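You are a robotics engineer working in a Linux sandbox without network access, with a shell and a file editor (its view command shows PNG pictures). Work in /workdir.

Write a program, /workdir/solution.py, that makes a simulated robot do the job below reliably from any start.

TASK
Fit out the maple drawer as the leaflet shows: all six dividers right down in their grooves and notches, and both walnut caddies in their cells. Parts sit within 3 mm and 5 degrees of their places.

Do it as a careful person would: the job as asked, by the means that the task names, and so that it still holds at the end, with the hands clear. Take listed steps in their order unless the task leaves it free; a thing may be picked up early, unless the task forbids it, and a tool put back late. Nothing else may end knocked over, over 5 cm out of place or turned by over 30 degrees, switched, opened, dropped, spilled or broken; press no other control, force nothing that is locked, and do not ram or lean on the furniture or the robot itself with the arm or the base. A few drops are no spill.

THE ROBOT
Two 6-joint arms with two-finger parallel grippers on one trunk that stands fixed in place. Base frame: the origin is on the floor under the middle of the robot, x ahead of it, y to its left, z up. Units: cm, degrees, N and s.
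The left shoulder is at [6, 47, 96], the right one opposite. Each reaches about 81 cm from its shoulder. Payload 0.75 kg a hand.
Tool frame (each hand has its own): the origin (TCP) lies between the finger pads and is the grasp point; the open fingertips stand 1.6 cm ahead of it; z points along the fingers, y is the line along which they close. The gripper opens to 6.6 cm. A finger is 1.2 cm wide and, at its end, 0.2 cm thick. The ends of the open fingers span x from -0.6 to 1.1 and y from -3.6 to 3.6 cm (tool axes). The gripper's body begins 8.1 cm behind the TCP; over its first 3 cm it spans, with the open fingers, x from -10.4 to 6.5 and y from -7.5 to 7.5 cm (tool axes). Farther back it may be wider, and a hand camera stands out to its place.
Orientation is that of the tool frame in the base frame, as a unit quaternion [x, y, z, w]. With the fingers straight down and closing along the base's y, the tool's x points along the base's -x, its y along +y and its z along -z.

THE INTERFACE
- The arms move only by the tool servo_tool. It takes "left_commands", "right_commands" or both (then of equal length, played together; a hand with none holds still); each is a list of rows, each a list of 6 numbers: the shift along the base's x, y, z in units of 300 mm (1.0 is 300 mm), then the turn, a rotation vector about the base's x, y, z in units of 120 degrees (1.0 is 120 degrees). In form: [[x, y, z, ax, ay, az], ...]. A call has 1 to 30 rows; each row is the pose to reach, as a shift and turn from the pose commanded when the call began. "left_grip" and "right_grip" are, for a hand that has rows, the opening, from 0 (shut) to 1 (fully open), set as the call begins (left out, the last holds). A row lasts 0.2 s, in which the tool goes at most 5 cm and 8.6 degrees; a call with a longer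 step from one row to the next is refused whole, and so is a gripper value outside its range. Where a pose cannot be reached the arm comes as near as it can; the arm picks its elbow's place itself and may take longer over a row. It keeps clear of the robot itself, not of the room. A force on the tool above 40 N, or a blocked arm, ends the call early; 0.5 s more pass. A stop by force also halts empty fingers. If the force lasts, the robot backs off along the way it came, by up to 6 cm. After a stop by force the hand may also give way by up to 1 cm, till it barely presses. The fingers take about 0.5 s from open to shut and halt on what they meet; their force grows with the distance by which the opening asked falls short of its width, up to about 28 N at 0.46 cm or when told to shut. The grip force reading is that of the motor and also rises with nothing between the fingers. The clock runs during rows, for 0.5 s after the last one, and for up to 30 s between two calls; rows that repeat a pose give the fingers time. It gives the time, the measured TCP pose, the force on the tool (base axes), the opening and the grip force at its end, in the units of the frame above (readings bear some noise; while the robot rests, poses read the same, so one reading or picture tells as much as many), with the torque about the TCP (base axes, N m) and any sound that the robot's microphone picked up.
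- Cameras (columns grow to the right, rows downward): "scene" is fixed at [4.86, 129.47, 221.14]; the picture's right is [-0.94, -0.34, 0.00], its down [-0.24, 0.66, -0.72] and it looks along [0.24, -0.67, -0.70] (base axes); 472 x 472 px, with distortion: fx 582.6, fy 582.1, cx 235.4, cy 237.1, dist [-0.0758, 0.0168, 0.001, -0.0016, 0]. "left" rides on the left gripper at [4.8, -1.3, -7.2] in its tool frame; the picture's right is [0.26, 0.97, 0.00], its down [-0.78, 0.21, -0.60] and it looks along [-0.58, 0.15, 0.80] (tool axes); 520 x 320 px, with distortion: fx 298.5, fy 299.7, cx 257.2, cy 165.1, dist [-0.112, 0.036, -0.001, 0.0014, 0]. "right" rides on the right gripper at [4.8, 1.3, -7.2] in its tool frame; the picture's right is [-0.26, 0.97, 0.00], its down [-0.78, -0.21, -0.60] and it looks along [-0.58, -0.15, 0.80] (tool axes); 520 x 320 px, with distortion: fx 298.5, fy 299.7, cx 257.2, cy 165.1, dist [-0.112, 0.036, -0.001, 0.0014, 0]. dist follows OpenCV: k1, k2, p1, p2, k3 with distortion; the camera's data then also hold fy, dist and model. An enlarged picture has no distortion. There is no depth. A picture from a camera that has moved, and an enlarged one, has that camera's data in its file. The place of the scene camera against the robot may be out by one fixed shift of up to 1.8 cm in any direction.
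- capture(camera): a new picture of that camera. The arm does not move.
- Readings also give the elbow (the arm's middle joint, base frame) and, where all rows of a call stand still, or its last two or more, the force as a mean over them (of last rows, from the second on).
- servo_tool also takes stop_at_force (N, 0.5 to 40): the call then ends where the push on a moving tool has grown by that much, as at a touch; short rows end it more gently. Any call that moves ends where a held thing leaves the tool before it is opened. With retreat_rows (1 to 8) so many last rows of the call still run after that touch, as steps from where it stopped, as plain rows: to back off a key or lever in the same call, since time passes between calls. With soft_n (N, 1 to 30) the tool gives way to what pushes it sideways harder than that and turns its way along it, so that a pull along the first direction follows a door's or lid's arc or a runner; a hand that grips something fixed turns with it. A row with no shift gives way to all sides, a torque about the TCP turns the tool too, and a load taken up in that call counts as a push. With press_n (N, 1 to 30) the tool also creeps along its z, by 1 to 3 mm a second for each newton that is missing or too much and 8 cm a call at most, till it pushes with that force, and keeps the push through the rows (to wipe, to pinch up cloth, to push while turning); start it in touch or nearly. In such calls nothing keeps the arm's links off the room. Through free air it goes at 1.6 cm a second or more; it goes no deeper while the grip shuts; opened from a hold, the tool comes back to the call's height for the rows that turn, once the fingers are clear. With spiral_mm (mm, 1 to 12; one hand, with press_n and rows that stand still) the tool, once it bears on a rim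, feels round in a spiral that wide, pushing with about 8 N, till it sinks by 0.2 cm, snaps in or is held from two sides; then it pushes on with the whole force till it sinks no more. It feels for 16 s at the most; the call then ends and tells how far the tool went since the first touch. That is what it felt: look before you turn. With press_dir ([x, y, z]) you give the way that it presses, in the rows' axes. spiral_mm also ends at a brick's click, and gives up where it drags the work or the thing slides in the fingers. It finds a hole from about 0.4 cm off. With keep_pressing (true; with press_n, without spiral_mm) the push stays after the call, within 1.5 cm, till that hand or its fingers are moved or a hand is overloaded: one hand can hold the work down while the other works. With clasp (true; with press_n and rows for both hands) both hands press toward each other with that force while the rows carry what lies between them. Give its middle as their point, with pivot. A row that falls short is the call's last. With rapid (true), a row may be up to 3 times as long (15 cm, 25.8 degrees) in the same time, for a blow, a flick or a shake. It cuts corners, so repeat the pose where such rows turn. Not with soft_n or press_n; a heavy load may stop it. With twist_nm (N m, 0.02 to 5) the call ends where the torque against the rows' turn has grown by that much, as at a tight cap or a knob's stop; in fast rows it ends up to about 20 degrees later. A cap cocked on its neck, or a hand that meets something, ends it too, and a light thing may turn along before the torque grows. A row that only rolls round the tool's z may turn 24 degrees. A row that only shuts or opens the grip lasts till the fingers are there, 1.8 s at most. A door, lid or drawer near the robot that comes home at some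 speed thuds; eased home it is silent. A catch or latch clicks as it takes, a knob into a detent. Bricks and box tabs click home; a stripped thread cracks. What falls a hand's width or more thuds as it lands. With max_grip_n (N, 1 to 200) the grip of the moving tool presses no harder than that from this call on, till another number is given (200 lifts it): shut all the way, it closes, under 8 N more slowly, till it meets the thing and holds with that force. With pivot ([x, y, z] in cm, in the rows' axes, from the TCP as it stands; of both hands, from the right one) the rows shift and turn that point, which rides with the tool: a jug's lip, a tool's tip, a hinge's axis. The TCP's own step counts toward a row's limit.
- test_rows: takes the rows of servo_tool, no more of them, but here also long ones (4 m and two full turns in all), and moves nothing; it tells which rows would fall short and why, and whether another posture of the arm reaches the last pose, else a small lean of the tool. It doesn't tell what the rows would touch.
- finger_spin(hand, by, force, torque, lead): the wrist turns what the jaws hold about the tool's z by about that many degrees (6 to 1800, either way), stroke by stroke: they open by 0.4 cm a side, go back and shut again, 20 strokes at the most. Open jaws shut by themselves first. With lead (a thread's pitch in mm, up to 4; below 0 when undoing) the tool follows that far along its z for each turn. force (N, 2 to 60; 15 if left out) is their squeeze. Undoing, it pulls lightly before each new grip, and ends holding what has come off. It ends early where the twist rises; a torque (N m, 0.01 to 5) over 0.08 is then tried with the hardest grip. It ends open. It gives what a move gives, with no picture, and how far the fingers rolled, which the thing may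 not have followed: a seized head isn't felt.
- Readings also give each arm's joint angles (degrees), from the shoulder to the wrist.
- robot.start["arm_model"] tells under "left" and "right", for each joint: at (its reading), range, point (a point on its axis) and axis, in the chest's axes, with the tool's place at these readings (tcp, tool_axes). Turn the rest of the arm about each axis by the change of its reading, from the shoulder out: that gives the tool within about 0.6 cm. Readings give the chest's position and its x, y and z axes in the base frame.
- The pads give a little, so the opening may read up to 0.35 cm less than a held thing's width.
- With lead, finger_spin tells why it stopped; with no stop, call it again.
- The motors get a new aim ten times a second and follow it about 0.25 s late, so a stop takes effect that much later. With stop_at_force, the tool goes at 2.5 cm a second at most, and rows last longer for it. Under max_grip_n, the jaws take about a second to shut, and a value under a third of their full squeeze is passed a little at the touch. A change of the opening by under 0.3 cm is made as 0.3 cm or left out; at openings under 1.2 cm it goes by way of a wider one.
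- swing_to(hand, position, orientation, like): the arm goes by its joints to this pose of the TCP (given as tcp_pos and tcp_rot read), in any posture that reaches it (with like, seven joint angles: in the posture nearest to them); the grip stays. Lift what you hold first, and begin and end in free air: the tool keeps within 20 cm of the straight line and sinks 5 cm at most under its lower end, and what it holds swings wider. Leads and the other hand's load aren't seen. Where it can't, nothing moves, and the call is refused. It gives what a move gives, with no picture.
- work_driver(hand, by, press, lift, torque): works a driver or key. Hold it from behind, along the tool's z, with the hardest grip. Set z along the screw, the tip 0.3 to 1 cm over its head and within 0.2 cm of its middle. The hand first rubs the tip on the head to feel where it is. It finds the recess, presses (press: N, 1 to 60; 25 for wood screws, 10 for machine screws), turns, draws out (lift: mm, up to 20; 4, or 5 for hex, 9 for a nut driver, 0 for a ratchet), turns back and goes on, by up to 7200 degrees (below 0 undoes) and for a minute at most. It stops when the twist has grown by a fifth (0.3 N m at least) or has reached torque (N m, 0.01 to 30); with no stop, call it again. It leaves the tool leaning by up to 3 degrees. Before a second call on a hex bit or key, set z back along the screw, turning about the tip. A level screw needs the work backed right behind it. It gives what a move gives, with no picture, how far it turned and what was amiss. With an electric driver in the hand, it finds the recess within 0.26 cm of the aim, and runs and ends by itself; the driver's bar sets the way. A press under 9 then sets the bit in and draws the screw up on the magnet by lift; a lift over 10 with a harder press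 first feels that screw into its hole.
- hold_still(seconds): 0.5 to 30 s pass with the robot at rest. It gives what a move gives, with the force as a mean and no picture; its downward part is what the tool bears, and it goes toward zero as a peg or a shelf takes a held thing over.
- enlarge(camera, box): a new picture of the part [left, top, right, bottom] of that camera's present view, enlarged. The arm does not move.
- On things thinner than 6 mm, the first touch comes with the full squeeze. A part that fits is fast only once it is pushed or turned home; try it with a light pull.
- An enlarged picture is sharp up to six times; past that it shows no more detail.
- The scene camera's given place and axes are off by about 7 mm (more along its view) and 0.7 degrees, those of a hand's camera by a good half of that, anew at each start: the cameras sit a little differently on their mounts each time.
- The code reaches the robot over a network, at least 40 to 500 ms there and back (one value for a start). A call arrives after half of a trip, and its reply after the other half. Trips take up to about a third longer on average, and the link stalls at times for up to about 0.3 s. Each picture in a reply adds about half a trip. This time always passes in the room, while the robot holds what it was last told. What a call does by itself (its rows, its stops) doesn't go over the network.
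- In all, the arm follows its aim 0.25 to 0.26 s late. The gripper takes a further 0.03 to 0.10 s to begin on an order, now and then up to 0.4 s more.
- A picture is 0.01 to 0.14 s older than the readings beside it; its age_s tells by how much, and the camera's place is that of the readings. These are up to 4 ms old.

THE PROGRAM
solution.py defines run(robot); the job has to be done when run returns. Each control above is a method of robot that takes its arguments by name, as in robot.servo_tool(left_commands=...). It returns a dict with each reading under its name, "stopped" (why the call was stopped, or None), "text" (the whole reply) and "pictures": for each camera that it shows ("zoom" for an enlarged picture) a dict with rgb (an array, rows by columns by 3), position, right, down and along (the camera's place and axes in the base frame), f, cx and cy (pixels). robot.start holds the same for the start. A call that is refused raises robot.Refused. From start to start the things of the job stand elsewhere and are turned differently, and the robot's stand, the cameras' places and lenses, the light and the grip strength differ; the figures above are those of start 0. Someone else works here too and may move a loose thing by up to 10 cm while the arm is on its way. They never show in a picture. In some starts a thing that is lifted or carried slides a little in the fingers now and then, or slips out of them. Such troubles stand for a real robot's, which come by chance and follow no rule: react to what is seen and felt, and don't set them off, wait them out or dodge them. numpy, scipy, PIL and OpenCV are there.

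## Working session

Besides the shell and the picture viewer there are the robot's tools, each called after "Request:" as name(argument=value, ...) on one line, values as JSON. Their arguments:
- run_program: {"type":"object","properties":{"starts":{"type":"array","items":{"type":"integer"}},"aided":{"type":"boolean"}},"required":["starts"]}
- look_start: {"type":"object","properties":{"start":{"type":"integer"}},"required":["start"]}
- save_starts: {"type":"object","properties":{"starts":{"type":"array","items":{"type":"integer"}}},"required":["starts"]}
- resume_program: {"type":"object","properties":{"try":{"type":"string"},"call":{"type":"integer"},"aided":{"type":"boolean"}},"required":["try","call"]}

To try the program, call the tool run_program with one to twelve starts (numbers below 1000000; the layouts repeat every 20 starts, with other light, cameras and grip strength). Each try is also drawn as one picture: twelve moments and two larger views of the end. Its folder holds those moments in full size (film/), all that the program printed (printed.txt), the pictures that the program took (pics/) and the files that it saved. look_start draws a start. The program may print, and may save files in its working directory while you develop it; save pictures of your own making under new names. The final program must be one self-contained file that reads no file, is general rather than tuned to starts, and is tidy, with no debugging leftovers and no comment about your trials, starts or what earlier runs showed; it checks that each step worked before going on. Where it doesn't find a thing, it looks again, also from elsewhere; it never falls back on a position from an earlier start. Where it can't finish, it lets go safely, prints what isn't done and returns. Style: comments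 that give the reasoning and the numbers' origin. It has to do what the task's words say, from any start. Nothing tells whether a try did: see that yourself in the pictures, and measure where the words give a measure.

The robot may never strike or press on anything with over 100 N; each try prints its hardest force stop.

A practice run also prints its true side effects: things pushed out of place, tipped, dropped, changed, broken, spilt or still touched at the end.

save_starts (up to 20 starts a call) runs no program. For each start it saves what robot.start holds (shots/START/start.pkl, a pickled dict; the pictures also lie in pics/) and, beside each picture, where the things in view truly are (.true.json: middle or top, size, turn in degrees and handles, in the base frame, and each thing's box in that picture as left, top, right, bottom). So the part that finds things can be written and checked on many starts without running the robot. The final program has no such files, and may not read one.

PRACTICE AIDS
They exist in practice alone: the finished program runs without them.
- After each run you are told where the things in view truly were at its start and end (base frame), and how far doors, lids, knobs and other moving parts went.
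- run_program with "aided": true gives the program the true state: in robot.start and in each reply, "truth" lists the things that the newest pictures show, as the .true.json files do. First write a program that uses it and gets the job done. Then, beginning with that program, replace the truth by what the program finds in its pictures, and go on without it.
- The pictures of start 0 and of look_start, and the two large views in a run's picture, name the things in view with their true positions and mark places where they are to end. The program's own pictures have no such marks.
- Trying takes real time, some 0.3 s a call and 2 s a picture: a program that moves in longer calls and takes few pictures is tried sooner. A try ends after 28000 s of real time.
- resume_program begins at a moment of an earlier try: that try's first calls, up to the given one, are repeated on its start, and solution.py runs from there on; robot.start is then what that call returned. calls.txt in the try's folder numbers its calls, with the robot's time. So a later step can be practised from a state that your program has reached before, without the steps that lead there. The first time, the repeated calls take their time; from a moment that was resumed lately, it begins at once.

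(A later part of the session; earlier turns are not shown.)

```bash
cd /workdir; wc -l src/*.py dev/rec.py dev/e6.py dev/e8.py; cat src/p0_head.py src/p1_model.py
```

```text
  106 src/p0_head.py
  120 src/p1_model.py
   93 src/p2_filter.py
  240 src/p3_vision.py
  268 src/p4_arm.py
  255 src/p5_room.py
  144 src/p6_setup.py
  227 src/p7_plan.py
  294 src/p8_fit.py
   74 src/p9_job.py
   73 dev/rec.py
   16 dev/e6.py
   40 dev/e8.py
 1950 total
"""Fit out the maple drawer: six dividers and two caddies, as the leaflet shows.

The arms' readings are off by several degrees, while a groove takes a divider only
within about 2 mm. So the kit itself serves as a calibration target: one Kalman filter
holds the errors of both arms and all cameras and the pose of every part, and each
picture corrects it by the edges of a model of the kit. One hand carries a part while
the other hand's camera watches it go in.

Units are cm and radians. A pose is a 4 x 4 matrix; a small step of a pose is a
6-vector (shift, rotation vector) in that pose's own axes.
"""
import collections
import functools
import itertools

import cv2
import numpy as np
from scipy.spatial.transform import Rotation

DEG = np.pi / 180
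X, Y, Z = 0, 1, 2


class Trouble(Exception):
    """A step could not be done; the text says why."""


class Astray(Trouble):
    """A part is not where it was believed to be."""


# ---------------------------------------------------------------- poses

def rot(axis, angle):
    c, s = np.cos(angle), np.sin(angle)
    i, j = (axis + 1) % 3, (axis + 2) % 3
    R = np.eye(3)
    R[i, i] = R[j, j] = c
    R[j, i], R[i, j] = s, -s
    return R


def pose(R=None, p=(0, 0, 0)):
    T = np.eye(4)
    T[:3, 3] = p
    if R is not None:
        T[:3, :3] = R
    return T


def inv(T):
    return pose(T[:3, :3].T, -T[:3, :3].T @ T[:3, 3])


def apply(T, points):
    return np.asarray(points) @ T[:3, :3].T + T[:3, 3]


def moved(T, balls):
    """Balls are rows [x, y, z, radius]."""
    return np.c_[apply(T, balls[:, :3]), balls[:, 3]]


def raised(T, height):
    return pose(p=(0, 0, height)) @ T


def step(d):
    """The pose that a step leads to."""
    return pose(cv2.Rodrigues(np.array(d[3:], float))[0], d[:3])


def unstep(T):
    return np.r_[T[:3, 3], Rotation.from_matrix(T[:3, :3]).as_rotvec()]


def gap(A, B):
    """Shift and turn from B to A, in the axes in which both are given."""
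    return unstep(pose(A[:3, :3] @ B[:3, :3].T, A[:3, 3] - B[:3, 3]))


def skew(p):
    return np.cross(np.eye(3), p)


def adjoint(T):
    """Carries a step in the axes of T over to the axes in which T is given."""
    A = np.zeros((6, 6))
    A[:3, :3] = A[3:, 3:] = T[:3, :3]
    A[:3, 3:] = skew(T[:3, 3]) @ T[:3, :3]
    return A


def spread(shift, degrees):
    """Standard deviations of a step, from one number or three for each half."""
    return np.r_[np.broadcast_to(shift, 3), np.broadcast_to(degrees, 3) * DEG]


def norm(v):
    return np.linalg.norm(v, axis=-1)


def unit(v):
    return v / (norm(v)[..., None] + 1e-12)


# ---------------------------------------------------------------- the kit
# Kit axes: origin under the drawer's middle, x to its back, y to its left. A part's
# origin is under its middle, with x along its length. Sizes are measured on the parts.

TABLE, BOARD = 74.0, 1.2                # the table's height, the board's thickness
RIM, FLOOR, WALL = 6.4, 0.6, 1.2        # the drawer's rim and floor above the board; its walls
HALF_X, HALF_Y = 13.5, 16.5             # the drawer's outside
SLOT, GROOVE, NOTCH = 0.72, 0.4, 2.6    # width of grooves and notches; their depths
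THICK, TALL = 0.6, 5.0                  # a divider's section
BACK_RAIL, FRONT_RAIL = 6.1, -4.1       # x of the grooves in the side walls
INNER, OUTER = 5.1, 10.2                # y of the cross and of the short dividers
SHORT_AT = -7.6                         # x of a short divider's middle
CELL = (9.35, 10.35)                    # middle of the back left cell


class Shape:
    """Boxes [x0, x1, y0, y1, z0, z1] with others cut out of them, and the edges of that."""

    def __init__(self, wood, solid, cut=()):
        self.wood = wood
        every = np.array(list(solid) + list(cut), float).reshape(-1, 3, 2)
        grid = [np.unique(every[:, a].round(4)) for a in range(3)]
        cells = np.meshgrid(*[(g[1:] + g[:-1]) / 2 for g in grid], indexing='ij')
        full = np.zeros(cells[0].shape, bool)
        for k, box in enumerate(every):
            inside = [(c > lo) & (c < hi) for c, (lo, hi) in zip(cells, box)]
            full[np.all(inside, 0)] = k < len(solid)
        self.boxes = np.array([[[g[i] for g, i in zip(grid, corner)] for corner in box]
                               for box in self._merge(full)])
        self.low, self.high = self.boxes[:, 0].min(0), self.boxes[:, 1].max(0)
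        self.corners = np.array(list(itertools.product(*zip(self.low, self.high))))
        self.hulls = [self.corners]     # boxes in which to look for its colour
        self.middle, self.half = every[0].mean(1), np.ptp(every[0], axis=1) / 2     # of its main box
        self.hollow = np.zeros(3)       # half the size of a dark space round the middle
        # Points 1.2 mm apart along the edges, short of the corners, which are eased.
        points, along, edge = [], [], []
        for k, (a, b) in enumerate(self._creases(full, grid)):
            n = max(1, int((norm(b - a) - 0.4) / 0.12))
            points.append((a + b) / 2 + np.outer(np.arange(n) - (n - 1) / 2, unit(b - a)) * 0.12)
            along += [unit(b - a)] * n
            edge += [k] * n
        self.points, self.along, self.edge = np.concatenate(points), np.array(along), np.array(edge)

    @staticmethod
    def _merge(full):
        """Few large boxes of cells that cover the full ones."""
        left = full.copy()
        while left.any():
            low = np.argwhere(left)[0]
            high = low + 1
            for a in (Z, Y, X):
                grow = np.eye(3, dtype=int)[a]
                while high[a] < full.shape[a] and full[tuple(map(slice, low, high + grow))].all():
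                    high = high + grow
            left[tuple(map(slice, low, high))] = False
            yield low, high

    @staticmethod
    def _creases(full, grid):
        """An edge runs where one or three of the four cells round a grid line are full."""
        for a in range(3):
            b, c = (a + 1) % 3, (a + 2) % 3
            F = np.pad(full.transpose(a, b, c), 1).astype(int)
            code = F[:, :-1, :-1] + 2 * F[:, 1:, :-1] + 4 * F[:, :-1, 1:] + 8 * F[:, 1:, 1:]
            code[~np.isin(code, (1, 2, 4, 8, 7, 11, 13, 14))] = 0
            for j, k in np.argwhere(code.any(0)):
                breaks = np.flatnonzero(np.diff(code[:, j, k]))
                for first, last in zip(breaks, breaks[1:]):
                    if code[last, j, k]:
                        ends = np.zeros((2, 3))
                        ends[:, a], ends[:, b], ends[:, c] = grid[a][[first, last]], grid[b][j], grid[c][k]
                        yield ends


def drawer_shape():
    x, y, h = HALF_X - WALL, HALF_Y - WALL, SLOT / 2
    cut = [[-x, x, -y, y]]
    cut += [[at - h, at + h, -y - GROOVE, y + GROOVE] for at in (BACK_RAIL, FRONT_RAIL)]
    cut += [[-x - GROOVE, x + GROOVE, at - h, at + h] for at in (-INNER, INNER)]
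    cut += [[-x - GROOVE, 0, at - h, at + h] for at in (-OUTER, OUTER)]
    return Shape('maple', [[-HALF_X, HALF_X, -HALF_Y, HALF_Y, 0, RIM]], [c + [FLOOR, RIM] for c in cut])


def divider_shape(length, notches, open_upward):
    across, heights = [-THICK / 2, THICK / 2], [TALL - NOTCH, TALL] if open_upward else [0, NOTCH]
    return Shape('cherry', [[-length / 2, length / 2] + across + [0, TALL]],
                 [[at - SLOT / 2, at + SLOT / 2] + across + heights for at in notches])


def caddy_shape():
    """Its x runs along the raised partition, by which it is held like a divider."""
    shape = Shape('walnut', [[-2.8, 2.8, -4.65, 4.65, 0, 4.6], [-2.4, 2.4, -0.4, 0.4, 0, 5.6]],
                  [[-2.4, 2.4, -4.25, -0.4, 0.4, 4.6], [-2.4, 2.4, 0.4, 4.25, 0.4, 4.6]])
    # The open top counts twice, as the sides are easily taken for shadows.
    shape.hulls = [shape.corners.clip((-9, -9, bottom), (9, 9, 4.6)) for bottom in (0, 4.5)]
    shape.hollow = np.array([2.45, 4.3, 2.25])
    return shape


# The dividers stand along x in racks on the board: kind, y of the rack, x of its blocks.
RACKS = [('two-notch divider', 28.0, 8.5), ('four-notch divider', 22.5, 8.5),
         ('cross divider', -22.5, 8.5), ('cross divider', -28.0, 8.5),
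         ('short divider', -33.5, 2.5), ('short divider', -39.0, 2.5)]


def board_shape():
    blocks = [[sx * x - 0.8, sx * x + 0.8] + sorted([y + sy * 0.35, y + sy * 1.15]) + [0, 1.2]
              for _, y, x in RACKS for sx in (-1, 1) for sy in (-1, 1)]
    return Shape('board', [[-16, 16, -44, 44, -BOARD, 0]] + blocks)


SHAPES = {'board': board_shape(),
          'drawer': drawer_shape(),
          'two-notch divider': divider_shape(31.3, (-INNER, INNER), True),
          'four-notch divider': divider_shape(31.3, (-OUTER, -INNER, INNER, OUTER), True),
          'cross divider': divider_shape(25.3, (FRONT_RAIL, BACK_RAIL), False),
          'short divider': divider_shape(10.1, (FRONT_RAIL - SHORT_AT,), False),
          'caddy': caddy_shape()}
```

```bash
cd /workdir; cat src/p4_arm.py
```

```text
# ---------------------------------------------------------------- the arms

JOINTS = [0, 1, 3, 4, 5, 6]             # the readings list a third joint that never moves
DOWN = np.diag([-1.0, 1.0, -1.0])       # fingers down, closing along y
OPEN = 6.6

# Outline of the open +y finger as its camera sees it, in tool axes: upper edge, the tip's
# two corners, lower edge. Triangulated from the two hand cameras.
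FINGER = np.array([[1.69, 4.82, -2.0], [0.95, 3.33, 1.6], [-0.03, 3.28, 1.48], [-1.23, 3.6, -2.0]])


def finger_balls(opening):
    """Balls [x, y, z, radius] in tool axes that fill the fingers; they taper as FINGER does."""
    balls = []
    for back in (0.3, 1.0, 1.9, 3.0, 4.4, 6.2, 8.2):
        radius = max(0.3, 0.1 + 0.21 * back)
        for x in (-0.05 - 0.33 * back + radius, 0.95 + 0.2 * back - radius):
            balls += [[x, side * (opening / 2 + radius), 1.6 - back, radius] for side in (-1, 1)]
    return np.array(balls)


# The rest of the hand, as the other hand's camera shows it: the fingers' rail, the housing
# and its bracket, the camera on either side, motor and wrist.
HAND_BALLS = np.array([[0.6, y, -10.0, 2.6] for y in (-5, 0, 5)] + [[-8.0, 0, -10.8, 3.2], [-4.0, 0, -12.0, 2.5]]
                      + [[5.3, y, -8.3, 1.5] for y in (-1.3, 1.3)] + [[0, 0, -14.5, 3.5], [0, 0, -20.0, 4.0]])


SHUN = 2.5      # the robot keeps its hands and arms about this far apart by its own rules


@functools.lru_cache(maxsize=64)
def hand_balls(opening, extra=0.0):
    return np.r_[finger_balls(opening), HAND_BALLS + [0, 0, 0, extra]]


class Linkage(Frame):
    """An arm's six joints from the shoulder on. What is uncertain is each joint's zero."""

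    def __init__(self, belief, parent, model):
        super().__init__(belief, parent, None, np.full(6, 3 * DEG))
        points = np.array(model['point'])
        self.side = np.sign(model['axis'][0][Z])      # the left arm counts three joints backward
        self.lengths = norm(np.diff([points[1], points[3], points[5], model['tcp']], axis=0))
        upper = rot(Z, -self.side * model['at'][0] * DEG) @ (points[3] - points[1])
        self.crank = np.arctan2(upper[X], upper[Z]) - model['at'][1] * DEG     # the elbow is set off
        self.limits = np.array(model['range'])[JOINTS] * DEG
        self.q, self.zeros = np.zeros(6), np.zeros(6)

    def forward(self, q):
        """The tool's pose, and the axis of each joint and a point on it."""
        A = rot(Z, self.side * q[0])
        B = A @ rot(Y, q[1] + q[2] - np.pi / 2)
        C = B @ rot(X, self.side * q[3]) @ rot(Y, q[4])
        elbow = A @ rot(Y, q[1] + self.crank)[:, Z] * self.lengths[0]
        wrist = elbow + B[:, X] * self.lengths[1]
        T = pose(C @ rot(X, self.side * q[5]) @ rot(Y, np.pi / 2), wrist + C[:, X] * self.lengths[2])
        axes = np.array([self.side * A[:, Z], A[:, Y], A[:, Y], self.side * B[:, X], C[:, Y], self.side * C[:, X]])
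        return T, axes, np.array([np.zeros(3), np.zeros(3), elbow, wrist, wrist, wrist])

    def backward(self, T):
        """Joint angles, elbow up, that put the tool at T; None where it is too far."""
        (a, b, c), R = self.lengths, T[:3, :3]
        wrist = T[:3, 3] - R[:, Z] * c
        far = norm(wrist)
        if not 15 < far < a + b:
            return None
        heading = np.arctan2(wrist[Y], wrist[X])
        lean = np.arccos(wrist[Z] / far) - np.arccos((a * a + far * far - b * b) / (2 * a * far))
        bend = np.arccos((far * far - a * a - b * b) / (2 * a * b))
        M = (rot(Z, heading) @ rot(Y, lean + bend - np.pi / 2)).T @ R @ rot(Y, -np.pi / 2)
        return np.array([self.side * heading, lean - self.crank, bend + self.crank,
                         self.side * np.arctan2(M[1, 0], -M[2, 0]), np.arccos(np.clip(M[0, 0], -1, 1)),
                         self.side * np.arctan2(M[0, 1], M[0, 2])])

    def rates(self, q):
        """Shift and turn of the tool, in the shoulder's axes, for each joint's turn."""
        T, axes, points = self.forward(q)
        return np.c_[np.cross(axes, T[:3, 3] - points), axes].T

    def true_angles(self):
        return self.q + self.zeros + self.belief.x[self.slot]

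    def settle(self):
        self.zeros = self.zeros + self.belief.x[self.slot]

    def own_pose(self):
        return self.forward(self.true_angles())[0]

    def own_motion(self):
        return adjoint(pose(self.own_pose()[:3, :3].T)) @ self.rates(self.true_angles())


class Arm:
    """One arm, moved by its joints: rows are the poses of chosen joint angles, so that none
    can be out of reach. Angles q are those that the motors read."""

    WANDER = spread(0.04, 0.06)     # what the calibration leaves unexplained, anew in each posture

    def __init__(self, robot, name, belief, arms):
        self.robot, self.name, self.belief, self.arms = robot, name, belief, arms
        model, picture = robot.start['arm_model'][name], robot.start['pictures'][name]
        self.shoulder = np.array(model['point'][1]) + np.round(robot.start['chest position'], 1)
        self.base = Frame(belief, None, pose(p=self.shoulder), spread(0.6, (0.6, 0.6, 0.3)))
        self.links = Linkage(belief, self.base, model)
        self.wrist = Frame(belief, self.links, pose(), spread(0.5, 0.4))
        self.hand = Frame(belief, self.wrist, pose(), self.WANDER)      # carries the camera
        self.tool = Frame(belief, self.hand, pose(), spread((0.04, 0.03, 0.08), 0.3))
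        self.held, self.width = None, 0.0       # the part in the fingers, and its width there
        self.lags = np.zeros((2, 6))
        self.read(robot.start)
        self.mount = inv(pose(p=self.shoulder) @ self.links.forward(self.q)[0]) @ camera_pose(picture)
        self.goal = self.aim = None     # the angles last wanted, and those commanded for them

    @property
    def q(self):
        return self.links.q

    def read(self, reply):
        """Take in the readings. They are rounded, so tool pose and elbow sharpen the angles."""
        value = lambda key: np.array(reply[f'{self.name}_{key}'], float)
        q = value('joint angles')[JOINTS] * DEG
        T, axes, points = self.links.forward(q)
        told = pose(Rotation.from_quat(value('tcp_rot')).as_matrix(), value('tcp_pos') - self.shoulder)
        elbow_rates = np.cross(axes, points[2] - points).T * (np.arange(6) < 2)
        weights = 1 / np.repeat([0.015, 0.001, 0.015, 0.0006, 0.0006], 3)     # noise of each kind
        A = np.r_[self.links.rates(q), elbow_rates, np.eye(6)] * weights[:, None]
        b = np.r_[gap(told, T), value('elbow') - self.shoulder - points[2], np.zeros(6)] * weights
        self.opening = float(value('opening'))
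        self.arrive(q + np.linalg.lstsq(A, b, rcond=None)[0])

    def read_camera(self, picture):
        """A picture comes without readings, but the joints creep; its camera's place tells how far."""
        told = pose(p=-self.shoulder) @ camera_pose(picture) @ inv(self.mount)
        self.arrive(self.q + np.linalg.solve(self.links.rates(self.q), gap(told, self.links.forward(self.q)[0])))

    def arrive(self, q):
        self.hand.relax(np.exp(-norm(q - self.q) / (40 * DEG)), self.WANDER)
        self.links.q = q

    # Where things are for given angles, and the other way round.

    def tip(self):
        return self.wrist.local @ self.hand.local @ self.tool.local

    def tool_at(self, q):
        return self.base.local @ self.links.forward(q + self.links.zeros)[0] @ self.tip()

    def angles_for(self, T, margin=6 * DEG):
        """Angles that truly put the tool at T. None near a joint's limit, or where elbow or
        wrist are so straight that the robot might take the other way round them."""
        true = self.links.backward(inv(self.base.local) @ T @ inv(self.tip()))
        if true is None:
            return None
        q = true - self.links.zeros
        free = np.minimum(q - self.links.limits[:, 0], self.links.limits[:, 1] - q).min()
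        bend = min(min(q[2], true[2]) - self.links.crank - 3 * DEG, q[4], true[4])
        return q if free > 0.6 * margin and bend > 3 * DEG + 2 * margin else None

    def balls(self, q=None, opening=None):
        """Balls [x, y, z, radius] that fill fingers, hand and arm."""
        q = self.q if q is None else q
        balls = moved(self.tool_at(q), hand_balls(self.opening if opening is None else opening))
        shoulder, elbow, wrist = apply(self.base.local, self.links.forward(q + self.links.zeros)[2][1:4])
        links = np.r_[np.linspace(shoulder, elbow, 6)[2:], np.linspace(elbow, wrist, 8)[1:-1]]
        return np.r_[balls, np.c_[links, np.full(len(links), 4.5)]]

    # Moving.

    def lag(self, q, way):
        """How far the command must lead the angles q, for joints that turn up (+1), down (-1)
        or not at all (0): the sag under the arm's weight, plus the friction, which grows with
        that load. The figures are this type of arm's means; self.lags learns the rest."""
        T, axes, points = self.links.forward(q)
        elbow, wrist = points[2], points[3]
        load = np.zeros(6)      # N m, from the links' masses in kg and the joints that bear them
        for mass, centre, n in ((0.8, 0.7 * elbow, 2), (0.75, (elbow + wrist) / 2, 3),
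                                (0.9, 0.6 * wrist + 0.4 * T[:3, 3], 5)):
            load[:n] += (axes * np.cross(centre - points, [0, 0, -0.0981 * mass])).sum(1)[:n]
        sag = np.array([0, -0.15 - 0.13 * load[1], -0.6, -load[3], -0.08, 0]) * DEG
        friction = np.array([0.26, 0.15 + 0.08 * load[1], 0.34, 0.12, 0.14, 0.22]) * DEG
        return sag + self.lags[0] + way * (friction + self.lags[1])

    def aim_at(self, q):
        """Command the angles outright. Rows count from the commanded pose, which no reading
        tells, so it is set like this at first and after any stop."""
        self.goal, self.aim = q, q + self.lag(q, 0)
        T = self.links.forward(self.aim)[0]
        try:
            reply = self.robot.swing_to(hand=self.name, position=(T[:3, 3] + self.shoulder).tolist(),
                                        orientation=Rotation.from_matrix(T[:3, :3]).as_quat().tolist(),
                                        like=np.insert(q / DEG, 2, 0).tolist())
        except self.robot.Refused:      # after a stop, the command lies close to the readings
            print('   swing refused')  # dbg
            self.aim, reply = q, self.robot.hold_still(seconds=0.5)
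        for arm in self.arms:
            arm.read(reply)

    def send(self, aims, **options):
        """Play commanded angles as rows; False if the robot stopped early. Twenty rows of
        8 degrees stay under the half turn that a rotation vector can tell."""
        scale = np.repeat([30, 120 * DEG], 3)
        for first in range(0, len(aims), 20):
            batch, T = aims[first:first + 20], self.links.forward(self.aim)[0]
            rows = [(gap(self.links.forward(aim)[0], T) / scale).tolist() for aim in batch]
            reply = self.robot.servo_tool(**{f'{self.name}_commands': rows}, **options)
            self.aim = batch[-1]
            for arm in self.arms:
                arm.read(reply)
            if 'short' in reply['text'].replace('short divider', ''): print('   TEXT', reply['text'][-400:])  # dbg
            if reply['stopped']:
                print(f"The {self.name} arm stopped: {reply['stopped']}")
                self.aim_at(self.q)
                return False
        return True

    def travel(self, route):
        """Go through the angles of a route, at up to 4.5 cm and 8 degrees a row."""
        corners = [self.aim] + [q + self.lag(q, 0) for q in route]
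        fine = np.concatenate([np.linspace(a, b, 24, endpoint=False) for a, b in zip(corners, corners[1:])]
                              + [corners[-1:]])
        poses = [self.links.forward(aim)[0] for aim in fine]
        steps = np.array([gap(b, a) for a, b in zip(poses, poses[1:])])
        rows = np.r_[0, np.cumsum(np.maximum(norm(steps[:, :3]) / 4.5, norm(steps[:, 3:]) / (7.8 * DEG)) + 1e-9)]
        pace = np.r_[0.3, 0.7, np.ones(int(rows[-1])), 0.6, 0.3, 0.1, 0]      # ease in and out
        marks = np.cumsum(pace) / pace.sum() * rows[-1]
        self.goal = route[-1]
        return self.send(np.array([np.interp(marks, rows, column) for column in fine.T]).T)

    def line(self, B, pace=0.3, free=True, **options):
        """Take the tool straight to B, pace cm a row, leading each joint by its lag. Where it
        ends in free air, what is left over improves the lags; only in part, since the joints
        stick and slip by some 0.15 degrees at random. False if the robot stopped early."""
        A = self.tool_at(self.goal)
        whole = unstep(inv(A) @ B)
        count = int(max(norm(whole[:3]), 12 * norm(whole[3:])) / pace) + 2
        aims, way, last = [self.aim], np.zeros(6), self.q
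        for share in np.linspace(0, 1, count + 1)[1:]:
            q = self.angles_for(A @ step(share * whole), 2 * DEG)
            if q is None:
                raise Trouble(f'the {self.name} arm does not reach')
            moves = abs(q - last) > 0.04 * DEG
            way, last = np.where(moves, np.sign(q - last), way), np.where(moves, q, last)
            aims.append(np.where(way != 0, q + self.lag(q, way), aims[-1]))
        self.goal = q
        arrived = self.send(aims[1:] + aims[-1:] * 2 + [q + self.lag(q, 0)], **options)   # led on, they would creep
        if arrived and free:
            left = np.clip(q - self.q, -0.5 * DEG, 0.5 * DEG) * abs(way)
            self.lags += [0.25 * left, 0.08 * way * left]
        return arrived

    def grip(self, opening):
        """Open or shut the fingers, without moving."""
        self.send([self.aim] * 3, **{f'{self.name}_grip': min(opening / OPEN, 1.0)})

    def grips(self):
        """Whether the opening suits the width; things read about 1 mm thinner between the pads."""
        return abs(self.opening + 0.1 - self.width) < 0.3

    def check_grip(self):
        if self.held and not self.grips():
            raise Astray(f'the {self.held.name} has left the fingers')


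def camera_pose(picture):
    axes = np.array([picture['right'], picture['down'], picture['along']]).T
    return pose(Rotation.from_matrix(axes).as_matrix(), picture['position'])
```

```bash
cd /workdir; cat src/p2_filter.py src/p3_vision.py
```

```text
# ---------------------------------------------------------------- what is believed

class Belief:
    """One Kalman filter over all frames: x is a correction on trial, P the covariance."""

    def __init__(self):
        self.frames, self.x, self.P = [], np.zeros(0), np.zeros((0, 0))

    def add(self, frame):
        self.frames.append(frame)
        self.x, self.P = np.pad(self.x, (0, 6)), np.pad(self.P, (0, 6))
        return slice(len(self.x) - 6, len(self.x))

    def solve(self, H, b):
        """The correction that best suits both the belief and the equations H x = b."""
        return self.P @ np.linalg.solve(np.eye(len(b)) + H @ self.P, b)

    def explain(self, A, change):
        """Add the likeliest correction x with A x = change to the one on trial."""
        self.x += self.P @ A.T @ np.linalg.solve(A @ self.P @ A.T + 1e-9 * np.eye(len(A)), change)

    def accept(self, H):
        """Keep the correction on trial, which rests on the information H."""
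        P = np.linalg.solve(np.eye(len(H)) + self.P @ H, self.P)
        self.P = (P + P.T) / 2
        for frame in self.frames:
            frame.settle()
        self.x[:] = 0


class Frame:
    """An uncertain pose that rides on another frame, or on the robot's base."""

    def __init__(self, belief, parent, local, sigma):
        self.belief, self.slot = belief, belief.add(self)
        self.reset(parent, local, sigma)

    def reset(self, parent, local, sigma):
        self.parent, self.local = parent, local
        self.belief.P[self.slot, :] = self.belief.P[:, self.slot] = 0
        self.loosen(sigma)

    def loosen(self, sigma, about=np.eye(4)):
        """Allow for an unseen step, given in the axes of a pose on this frame."""
        A = adjoint(about) * sigma
        self.belief.P[self.slot, self.slot] += A @ A.T

    def relax(self, kept, sigma, rest=np.eye(4)):
        """Forget some of what is known about a frame that plays round a pose of rest."""
        self.belief.P[self.slot, :] *= kept
        self.belief.P[:, self.slot] *= kept
        self.loosen(sigma * np.sqrt(1 - kept ** 2))
        self.local = rest @ step(kept * unstep(inv(rest) @ self.local))

    def settle(self):
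        self.local = self.own_pose()

    def own_pose(self):
        return self.local @ step(self.belief.x[self.slot])

    def own_motion(self):
        return np.eye(6)

    def pose(self):
        return self.parent.pose() @ self.own_pose() if self.parent else self.own_pose()

    def motion(self):
        """How the correction x moves this frame, as a step in the base's axes."""
        J = self.parent.motion() if self.parent else np.zeros((6, len(self.belief.x)))
        J[:, self.slot] += adjoint(self.pose()) @ self.own_motion()
        return J

    def motion_against(self, other):
        """The same as seen from another frame, as a step in this frame's axes."""
        return adjoint(inv(self.pose())) @ (self.motion() - other.motion())

    def doubt_against(self, other):
        A = self.motion_against(other)
        return A @ self.belief.P @ A.T

    def pose_in(self, other):
        return inv(other.pose()) @ self.pose()


class Body(Frame):
    """A thing of the kit."""

    def __init__(self, belief, name, parent, local, sigma):
        super().__init__(belief, parent, local, sigma)
        self.name, self.shape = name, SHAPES[name]
        self.seat = None        # its place in the drawer, once it is in there


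# ---------------------------------------------------------------- pictures

# How each wood looks on top and on its sides: log brightness against maple, log of red
# over green. Only the direction of the change across an edge is used.
LOOKS = {'maple': [(0.0, 0.17), (-0.35, 0.2)], 'cherry': [(-0.55, 0.55), (-0.9, 0.68)],
         'walnut': [(-0.9, 0.3), (-1.5, 0.35)], 'board': [(-0.35, 0.12), (-0.6, 0.15)]}
BACKGROUND, HOLLOW = [(-0.3, 0.15)] * 2, (-2.0, 0.3)


def grown(mask, pixels):
    return cv2.dilate(mask.astype(np.uint8), np.ones((2 * pixels + 1,) * 2, np.uint8)) > 0


class View:
    """A pinhole camera that rides on a frame, with the pixels that the robot hides."""

    def __init__(self, frame, mount, f, centre, size):
        self.frame, self.mount, self.f, self.centre = frame, mount, f, np.array(centre)
        self.size = np.array(size)
        self.hidden = np.zeros(size[::-1], bool)
        self.refresh()

    def refresh(self):
        self.T = self.frame.pose() @ self.mount

    def pin(self, frame):
        """Tie the view to a frame that stays, as its camera moves on."""
        self.frame, self.mount = frame, inv(frame.pose()) @ self.T
        return self

    def project(self, points):
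        C = apply(inv(self.T), points)
        return C[..., :2] / np.maximum(C[..., 2:], 0.1) * self.f + self.centre, C[..., 2]

    def pixel_size(self, point):
        return norm(point - self.T[:3, 3]) / self.f

    def rays(self, pixels):
        return np.c_[(pixels - self.centre) / self.f, np.ones(len(pixels))] @ self.T[:3, :3].T

    def outline(self, points):
        """The pixels that the hull of these points covers."""
        mask = np.zeros(self.hidden.shape, np.uint8)
        cv2.fillConvexPoly(mask, cv2.convexHull(self.project(points)[0].round().astype(np.int32)), 1)
        return mask > 0

    def discs(self, balls, extra=0.0):
        """The pixels that balls [x, y, z, radius] cover."""
        mask = np.zeros(self.hidden.shape, np.uint8)
        for pixel, depth, radius in zip(*self.project(balls[:, :3]), balls[:, 3] + extra):
            if depth > radius:
                cv2.circle(mask, tuple(map(int, pixel)), int(1.15 * self.f * radius / depth), 1, -1)
        return mask > 0

    def develop(self, rgb):
        """Take a picture in and sort its pixels by colour. The light differs, so colours
        are taken against the pale wood that fills most of any picture of the table."""
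        self.rgb = cv2.GaussianBlur(rgb.astype(np.float32), (0, 0), 0.7)
        log = np.log(self.rgb + 4)
        light, red, yellow = log.mean(2), log[..., 0] - log[..., 1], log[..., 1] - log[..., 2]
        wood = (light >= np.percentile(light, 55)) & (abs(yellow - 0.3) < 0.2) & (abs(red - 0.13) < 0.15)
        wood |= not wood.any()
        light, red, yellow = (a - np.median(a[wood]) for a in (light, red, yellow))
        tint = red + 0.12 * light       # wood grows redder in the shade; this takes that out
        self.colours = {'cherry': np.clip((tint - 0.11) / 0.1, 0, 1) * (yellow > -0.15),
                        'walnut': np.clip(np.min([-0.45 - light, 4 * (red - yellow - 0.04), 5 * (0.15 - tint),
                                                  4 * (red + 0.08), 4 * (yellow + 0.32)], 0) / 0.25, 0, 1)}
        self.colours['walnut'][light < -1.9] = 1        # the inside of a caddy shows no colour
        grey = ((light < -0.45) & (red < 0.03) & (yellow < -0.06)).astype(np.uint8)
        self.grey = cv2.morphologyEx(grey, cv2.MORPH_OPEN, np.ones((3, 3), np.uint8)) > 0


def cast(bodies, origin, rays):
    """For each ray the distance (in lengths of the ray), body and normal that it first meets."""
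    every = np.arange(len(rays))
    far, which, normal = np.full(len(rays), 1e3), np.full(len(rays), -1), np.zeros((len(rays), 3))
    for k, body in enumerate(bodies):
        T = body.pose()
        local = rays @ T[:3, :3] + 1e-9
        t = (body.shape.boxes[:, :, None] - apply(inv(T), origin)) / local
        entry = t.min(1)
        near = entry.max(2)
        near[(near > t.max(1).min(2)) | (near < 0)] = np.inf
        box = near.argmin(0)
        hit = near[box, every] < far
        axis = entry[box, every].argmax(1)
        far[hit], which[hit] = near[box, every][hit], k
        normal[hit] = (T[:3, :3].T[axis] * -np.sign(local[every, axis])[:, None])[hit]
    return far, which, normal


class Edges:
    """Points on the edges of the wanted bodies that a view should show, some pixels apart."""

    def __init__(self, view, bodies, wanted, spacing=6):
        view.refresh()
        found = [self._points(view, body, spacing) for body in wanted]
        self.owner = np.repeat(np.arange(len(wanted)), [len(f[0]) for f in found])
        self.pixel, self.depth, self.across, self.slope, self.edge = map(np.concatenate, zip(*found))
        self.edge = self.edge * len(wanted) + self.owner
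        self._keep(cast(bodies, view.T[:3, 3], view.rays(self.pixel))[0] > self.depth - 0.06)

    def _keep(self, which):
        for name, values in vars(self).items():
            setattr(self, name, values[which])

    @staticmethod
    def _points(view, body, spacing):
        T, shape = body.pose(), body.shape
        pixel, depth = view.project(apply(T, shape.points))
        inside = (depth > 1.5) & (pixel > 3).all(1) & (pixel < view.size - 4).all(1)
        advance = np.minimum(norm(np.diff(pixel, axis=0, prepend=pixel[:1])), spacing)
        advance[np.diff(shape.edge, prepend=-1) != 0] = spacing
        keep = np.flatnonzero(inside & (np.diff(np.cumsum(advance) // spacing, prepend=-1) > 0))
        keep = keep[~view.hidden[tuple(pixel[keep].round().astype(int).T[::-1])]]
        points, pixel, depth = shape.points[keep], pixel[keep], depth[keep]
        along = unit(view.project(apply(T, points + 0.01 * shape.along[keep]))[0] - pixel)
        across = along[:, ::-1] * [-1, 1]
        # Pixels that the edge moves across itself for each component of a step of the body.
        inward = -(across * (pixel - view.centre)).sum(1) / view.f
        push = np.c_[across, inward] * (view.f / depth)[:, None] @ view.T[:3, :3].T @ T[:3, :3]
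        return pixel, depth, across, np.c_[push, np.cross(points, push)], shape.edge[keep]

    def expect(self, view, bodies):
        """Work out how the look should change across each edge, and drop the flush ones."""
        looks = np.array([LOOKS[body.shape.wood] for body in bodies] + [BACKGROUND])
        sides = []
        for sign in (-1, 1):
            rays = view.rays(self.pixel + 1.3 * sign * self.across)
            far, which, normal = cast(bodies, view.T[:3, 3], rays)
            look, hit = looks[which, (normal[:, Z] < 0.7) * 1], view.T[:3, 3] + rays * far[:, None]
            for body in bodies:
                local = apply(inv(body.pose()), hit) - body.shape.middle
                look[(abs(local) < body.shape.hollow).all(1)] = HOLLOW
            sides.append((look, which, normal, hit))
        (look0, which0, normal0, hit0), (look1, which1, normal1, hit1) = sides
        parallel = (which0 == which1) & ((normal0 * normal1).sum(1) > 0.9)
        rise = ((hit1 - hit0) * normal0).sum(1)
        self.change = look1 - look0
        self.change[:, 0] += 0.6 * np.sign(rise) * (parallel & (abs(rise) < 0.6))   # grooves are dark
        self._keep(~parallel | (abs(rise) > 0.1))

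    def measure(self, view, reach):
        """Offsets and strengths of the three best steps in the picture across each edge."""
        offsets = np.arange(-reach - 2, reach + 2.1, 0.5)
        along = self.across[:, None, None, ::-1] * [1, -1] * np.array([[-2], [0], [2]])
        grid = self.pixel[:, None, None] + self.across[:, None, None] * offsets[:, None, None] + along
        u, v = grid.reshape(len(grid), -1, 2).astype(np.float32).transpose(2, 0, 1)
        colour = cv2.remap(view.rgb, u, v, cv2.INTER_CUBIC, borderMode=cv2.BORDER_REPLICATE)
        colour = colour.reshape(len(grid), -1, 3, 3).mean(2)
        hidden = cv2.remap(view.hidden.astype(np.uint8), u, v, cv2.INTER_NEAREST, borderValue=1)
        hidden = hidden.reshape(len(grid), -1, 3).any(2)[:, 2:-2]
        rise = colour[:, 2:] - colour[:, :-2]
        ratio = rise / (cv2.blur(colour, (13, 1))[:, 1:-1] + 15)
        seen = np.stack([ratio.mean(2), 2 * (ratio[..., 0] - ratio[..., 1])], 2)
        expected = self.change * [1, 2]
        self.plain = norm(expected) > 0.5       # otherwise the change may go either way
        score = np.where(self.plain[:, None], (seen * unit(expected)[:, None]).sum(2), norm(seen))
        peak = score[:, 1:-1]
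        peak = peak * ((peak > score[:, :-2]) & (peak >= score[:, 2:]) & (peak > 0.025) & ~hidden)
        i, j = np.arange(len(grid))[:, None], np.argsort(-peak, 1)[:, :3]
        a, b, c = (norm(rise)[i, j + k] for k in range(3))
        fine = np.clip(0.25 * (a - c) / np.minimum(a - 2 * b + c, -1e-6), -0.75, 0.75)
        return offsets[j + 2] + fine, peak[i, j]

    def precision(self, view):
        """Weight of each point: 0.5 px of noise of its own, and an error that it shares
        with its whole edge, 0.25 px from blur and 0.15 mm from the model."""
        _, edge, count = np.unique(self.edge, return_inverse=True, return_counts=True)
        return 1 / (0.5 ** 2 + count[edge] / 2 * (0.25 ** 2 + (0.015 * view.f / self.depth) ** 2))


def fit_edges(belief, views, bodies, wanted):
    """Put the correction on trial that lays the model's edges on those in the pictures. Gives
    its information, and the numbers of plain edge points found and expected, by view and body."""
    for reach in (10, 5, 2.5):
        terms = []
        for v, view in enumerate(views):
            edges = Edges(view, bodies, wanted)
            edges.expect(view, bodies)
            if len(edges.owner) >= 10:
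                J = np.zeros((len(edges.owner), len(belief.x)))
                for k, body in enumerate(wanted):
                    J[edges.owner == k] = edges.slope[edges.owner == k] @ body.motion_against(view.frame)
                terms.append((J, *edges.measure(view, reach), edges.precision(view), edges.plain,
                              v * len(wanted) + edges.owner))
        if not terms:
            return np.zeros_like(belief.P), *np.zeros((2, len(views), len(wanted)))
        J, offsets, strengths, precision, plain, owner = map(np.concatenate, zip(*terms))
        window = np.minimum(reach, 2 + 3 * np.sqrt(abs((J @ belief.P * J).sum(1))))
        offsets = offsets + (J @ belief.x)[:, None]
        for narrowing in 0.75 ** np.arange(7):
            width = np.maximum(0.9, 0.75 * window * narrowing)
            miss = (offsets - (J @ belief.x)[:, None]) / width[:, None]
            weights = np.minimum(strengths / 0.12, 1) * np.exp(-0.5 * miss ** 2)
            weights /= weights.sum(1, keepdims=True) + 0.15      # the rest: no edge is the right one
            trust = J.T * (precision * (0.9 / width))
            H = trust * weights.sum(1) @ J
            belief.x = belief.solve(H, trust @ (weights * offsets).sum(1))
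    return H, *(np.bincount(owner, w, len(views) * len(wanted)).reshape(len(views), -1)
                for w in (plain * weights.sum(1), plain))


BOX_EDGES = np.array([(i, i | bit) for i in range(8) for bit in (1, 2, 4) if not i & bit])


def covered(view, sums, corners):
    """Sum of a map over the outline of each of many boxes; sums runs along the map's rows."""
    pixel = view.project(corners)[0].astype(np.float32)
    top, bottom = (np.clip(a, 0, view.size[1] - 1) for a in (pixel[..., 1].min(1), pixel[..., 1].max(1)))
    rows = top[:, None] + np.outer(bottom - top, np.arange(0.5, 20, dtype=np.float32) / 20)
    a, b = pixel[:, None, BOX_EDGES[:, 0]], pixel[:, None, BOX_EDGES[:, 1]]
    t = (rows[..., None] - a[..., 1]) / (b[..., 1] - a[..., 1] + 1e-4)
    column, crosses = a[..., 0] + t * (b[..., 0] - a[..., 0]), (t >= 0) & (t <= 1)
    left, right = np.where(crosses, column, 1e4).min(2), np.where(crosses, column, -1).max(2)
    left, right = (np.clip(c + 0.5, 0, view.size[0]).astype(int) for c in (np.minimum(left, right), right))
    rows = rows.round().astype(int)
    return (sums[rows, right] - sums[rows, left]).mean(1) * (bottom - top)


def search(looks, T, boxes, doubt, tries, rng):
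    """The pose round T, drawn from the covariance doubt, that lays the boxes riding on it on most
    evidence in the looks (view, evidence). The best draws are varied less and less."""
    looks = [(view, np.pad(np.cumsum(evidence, 1), ((0, 0), (1, 0))) * view.pixel_size(T[:3, 3]) ** 2)
             for view, evidence in looks]
    values, vectors = np.linalg.eigh(doubt)
    root = vectors * np.sqrt(abs(values))
    draws = np.r_[np.zeros((1, 6)), 1.3 * rng.normal(size=(tries, 6))]
    for width in (0.5, 0.3, 0.2, 0.12, 0.07, 0.04, 0.02, 0):
        draws = draws.clip(-3.2, 3.2)
        steps = draws @ root.T
        R = Rotation.from_euler('xyz', steps[:, 3:]).as_matrix()
        score = sum(covered(view, sums, apply(T, corners @ R.transpose(0, 2, 1) + steps[:, None, :3]))
                    for corners in boxes for view, sums in looks)
        best = np.argsort(0.002 * abs(score.max()) * (draws ** 2).sum(1) - score)[:25]
        draws = np.r_[draws[best], np.repeat(draws[best], 16, 0) + width * rng.normal(size=(400, 6))]
    search.score = score[best[0]]  # dbg
    return T @ pose(R[best[0]], steps[best[0], :3])
```

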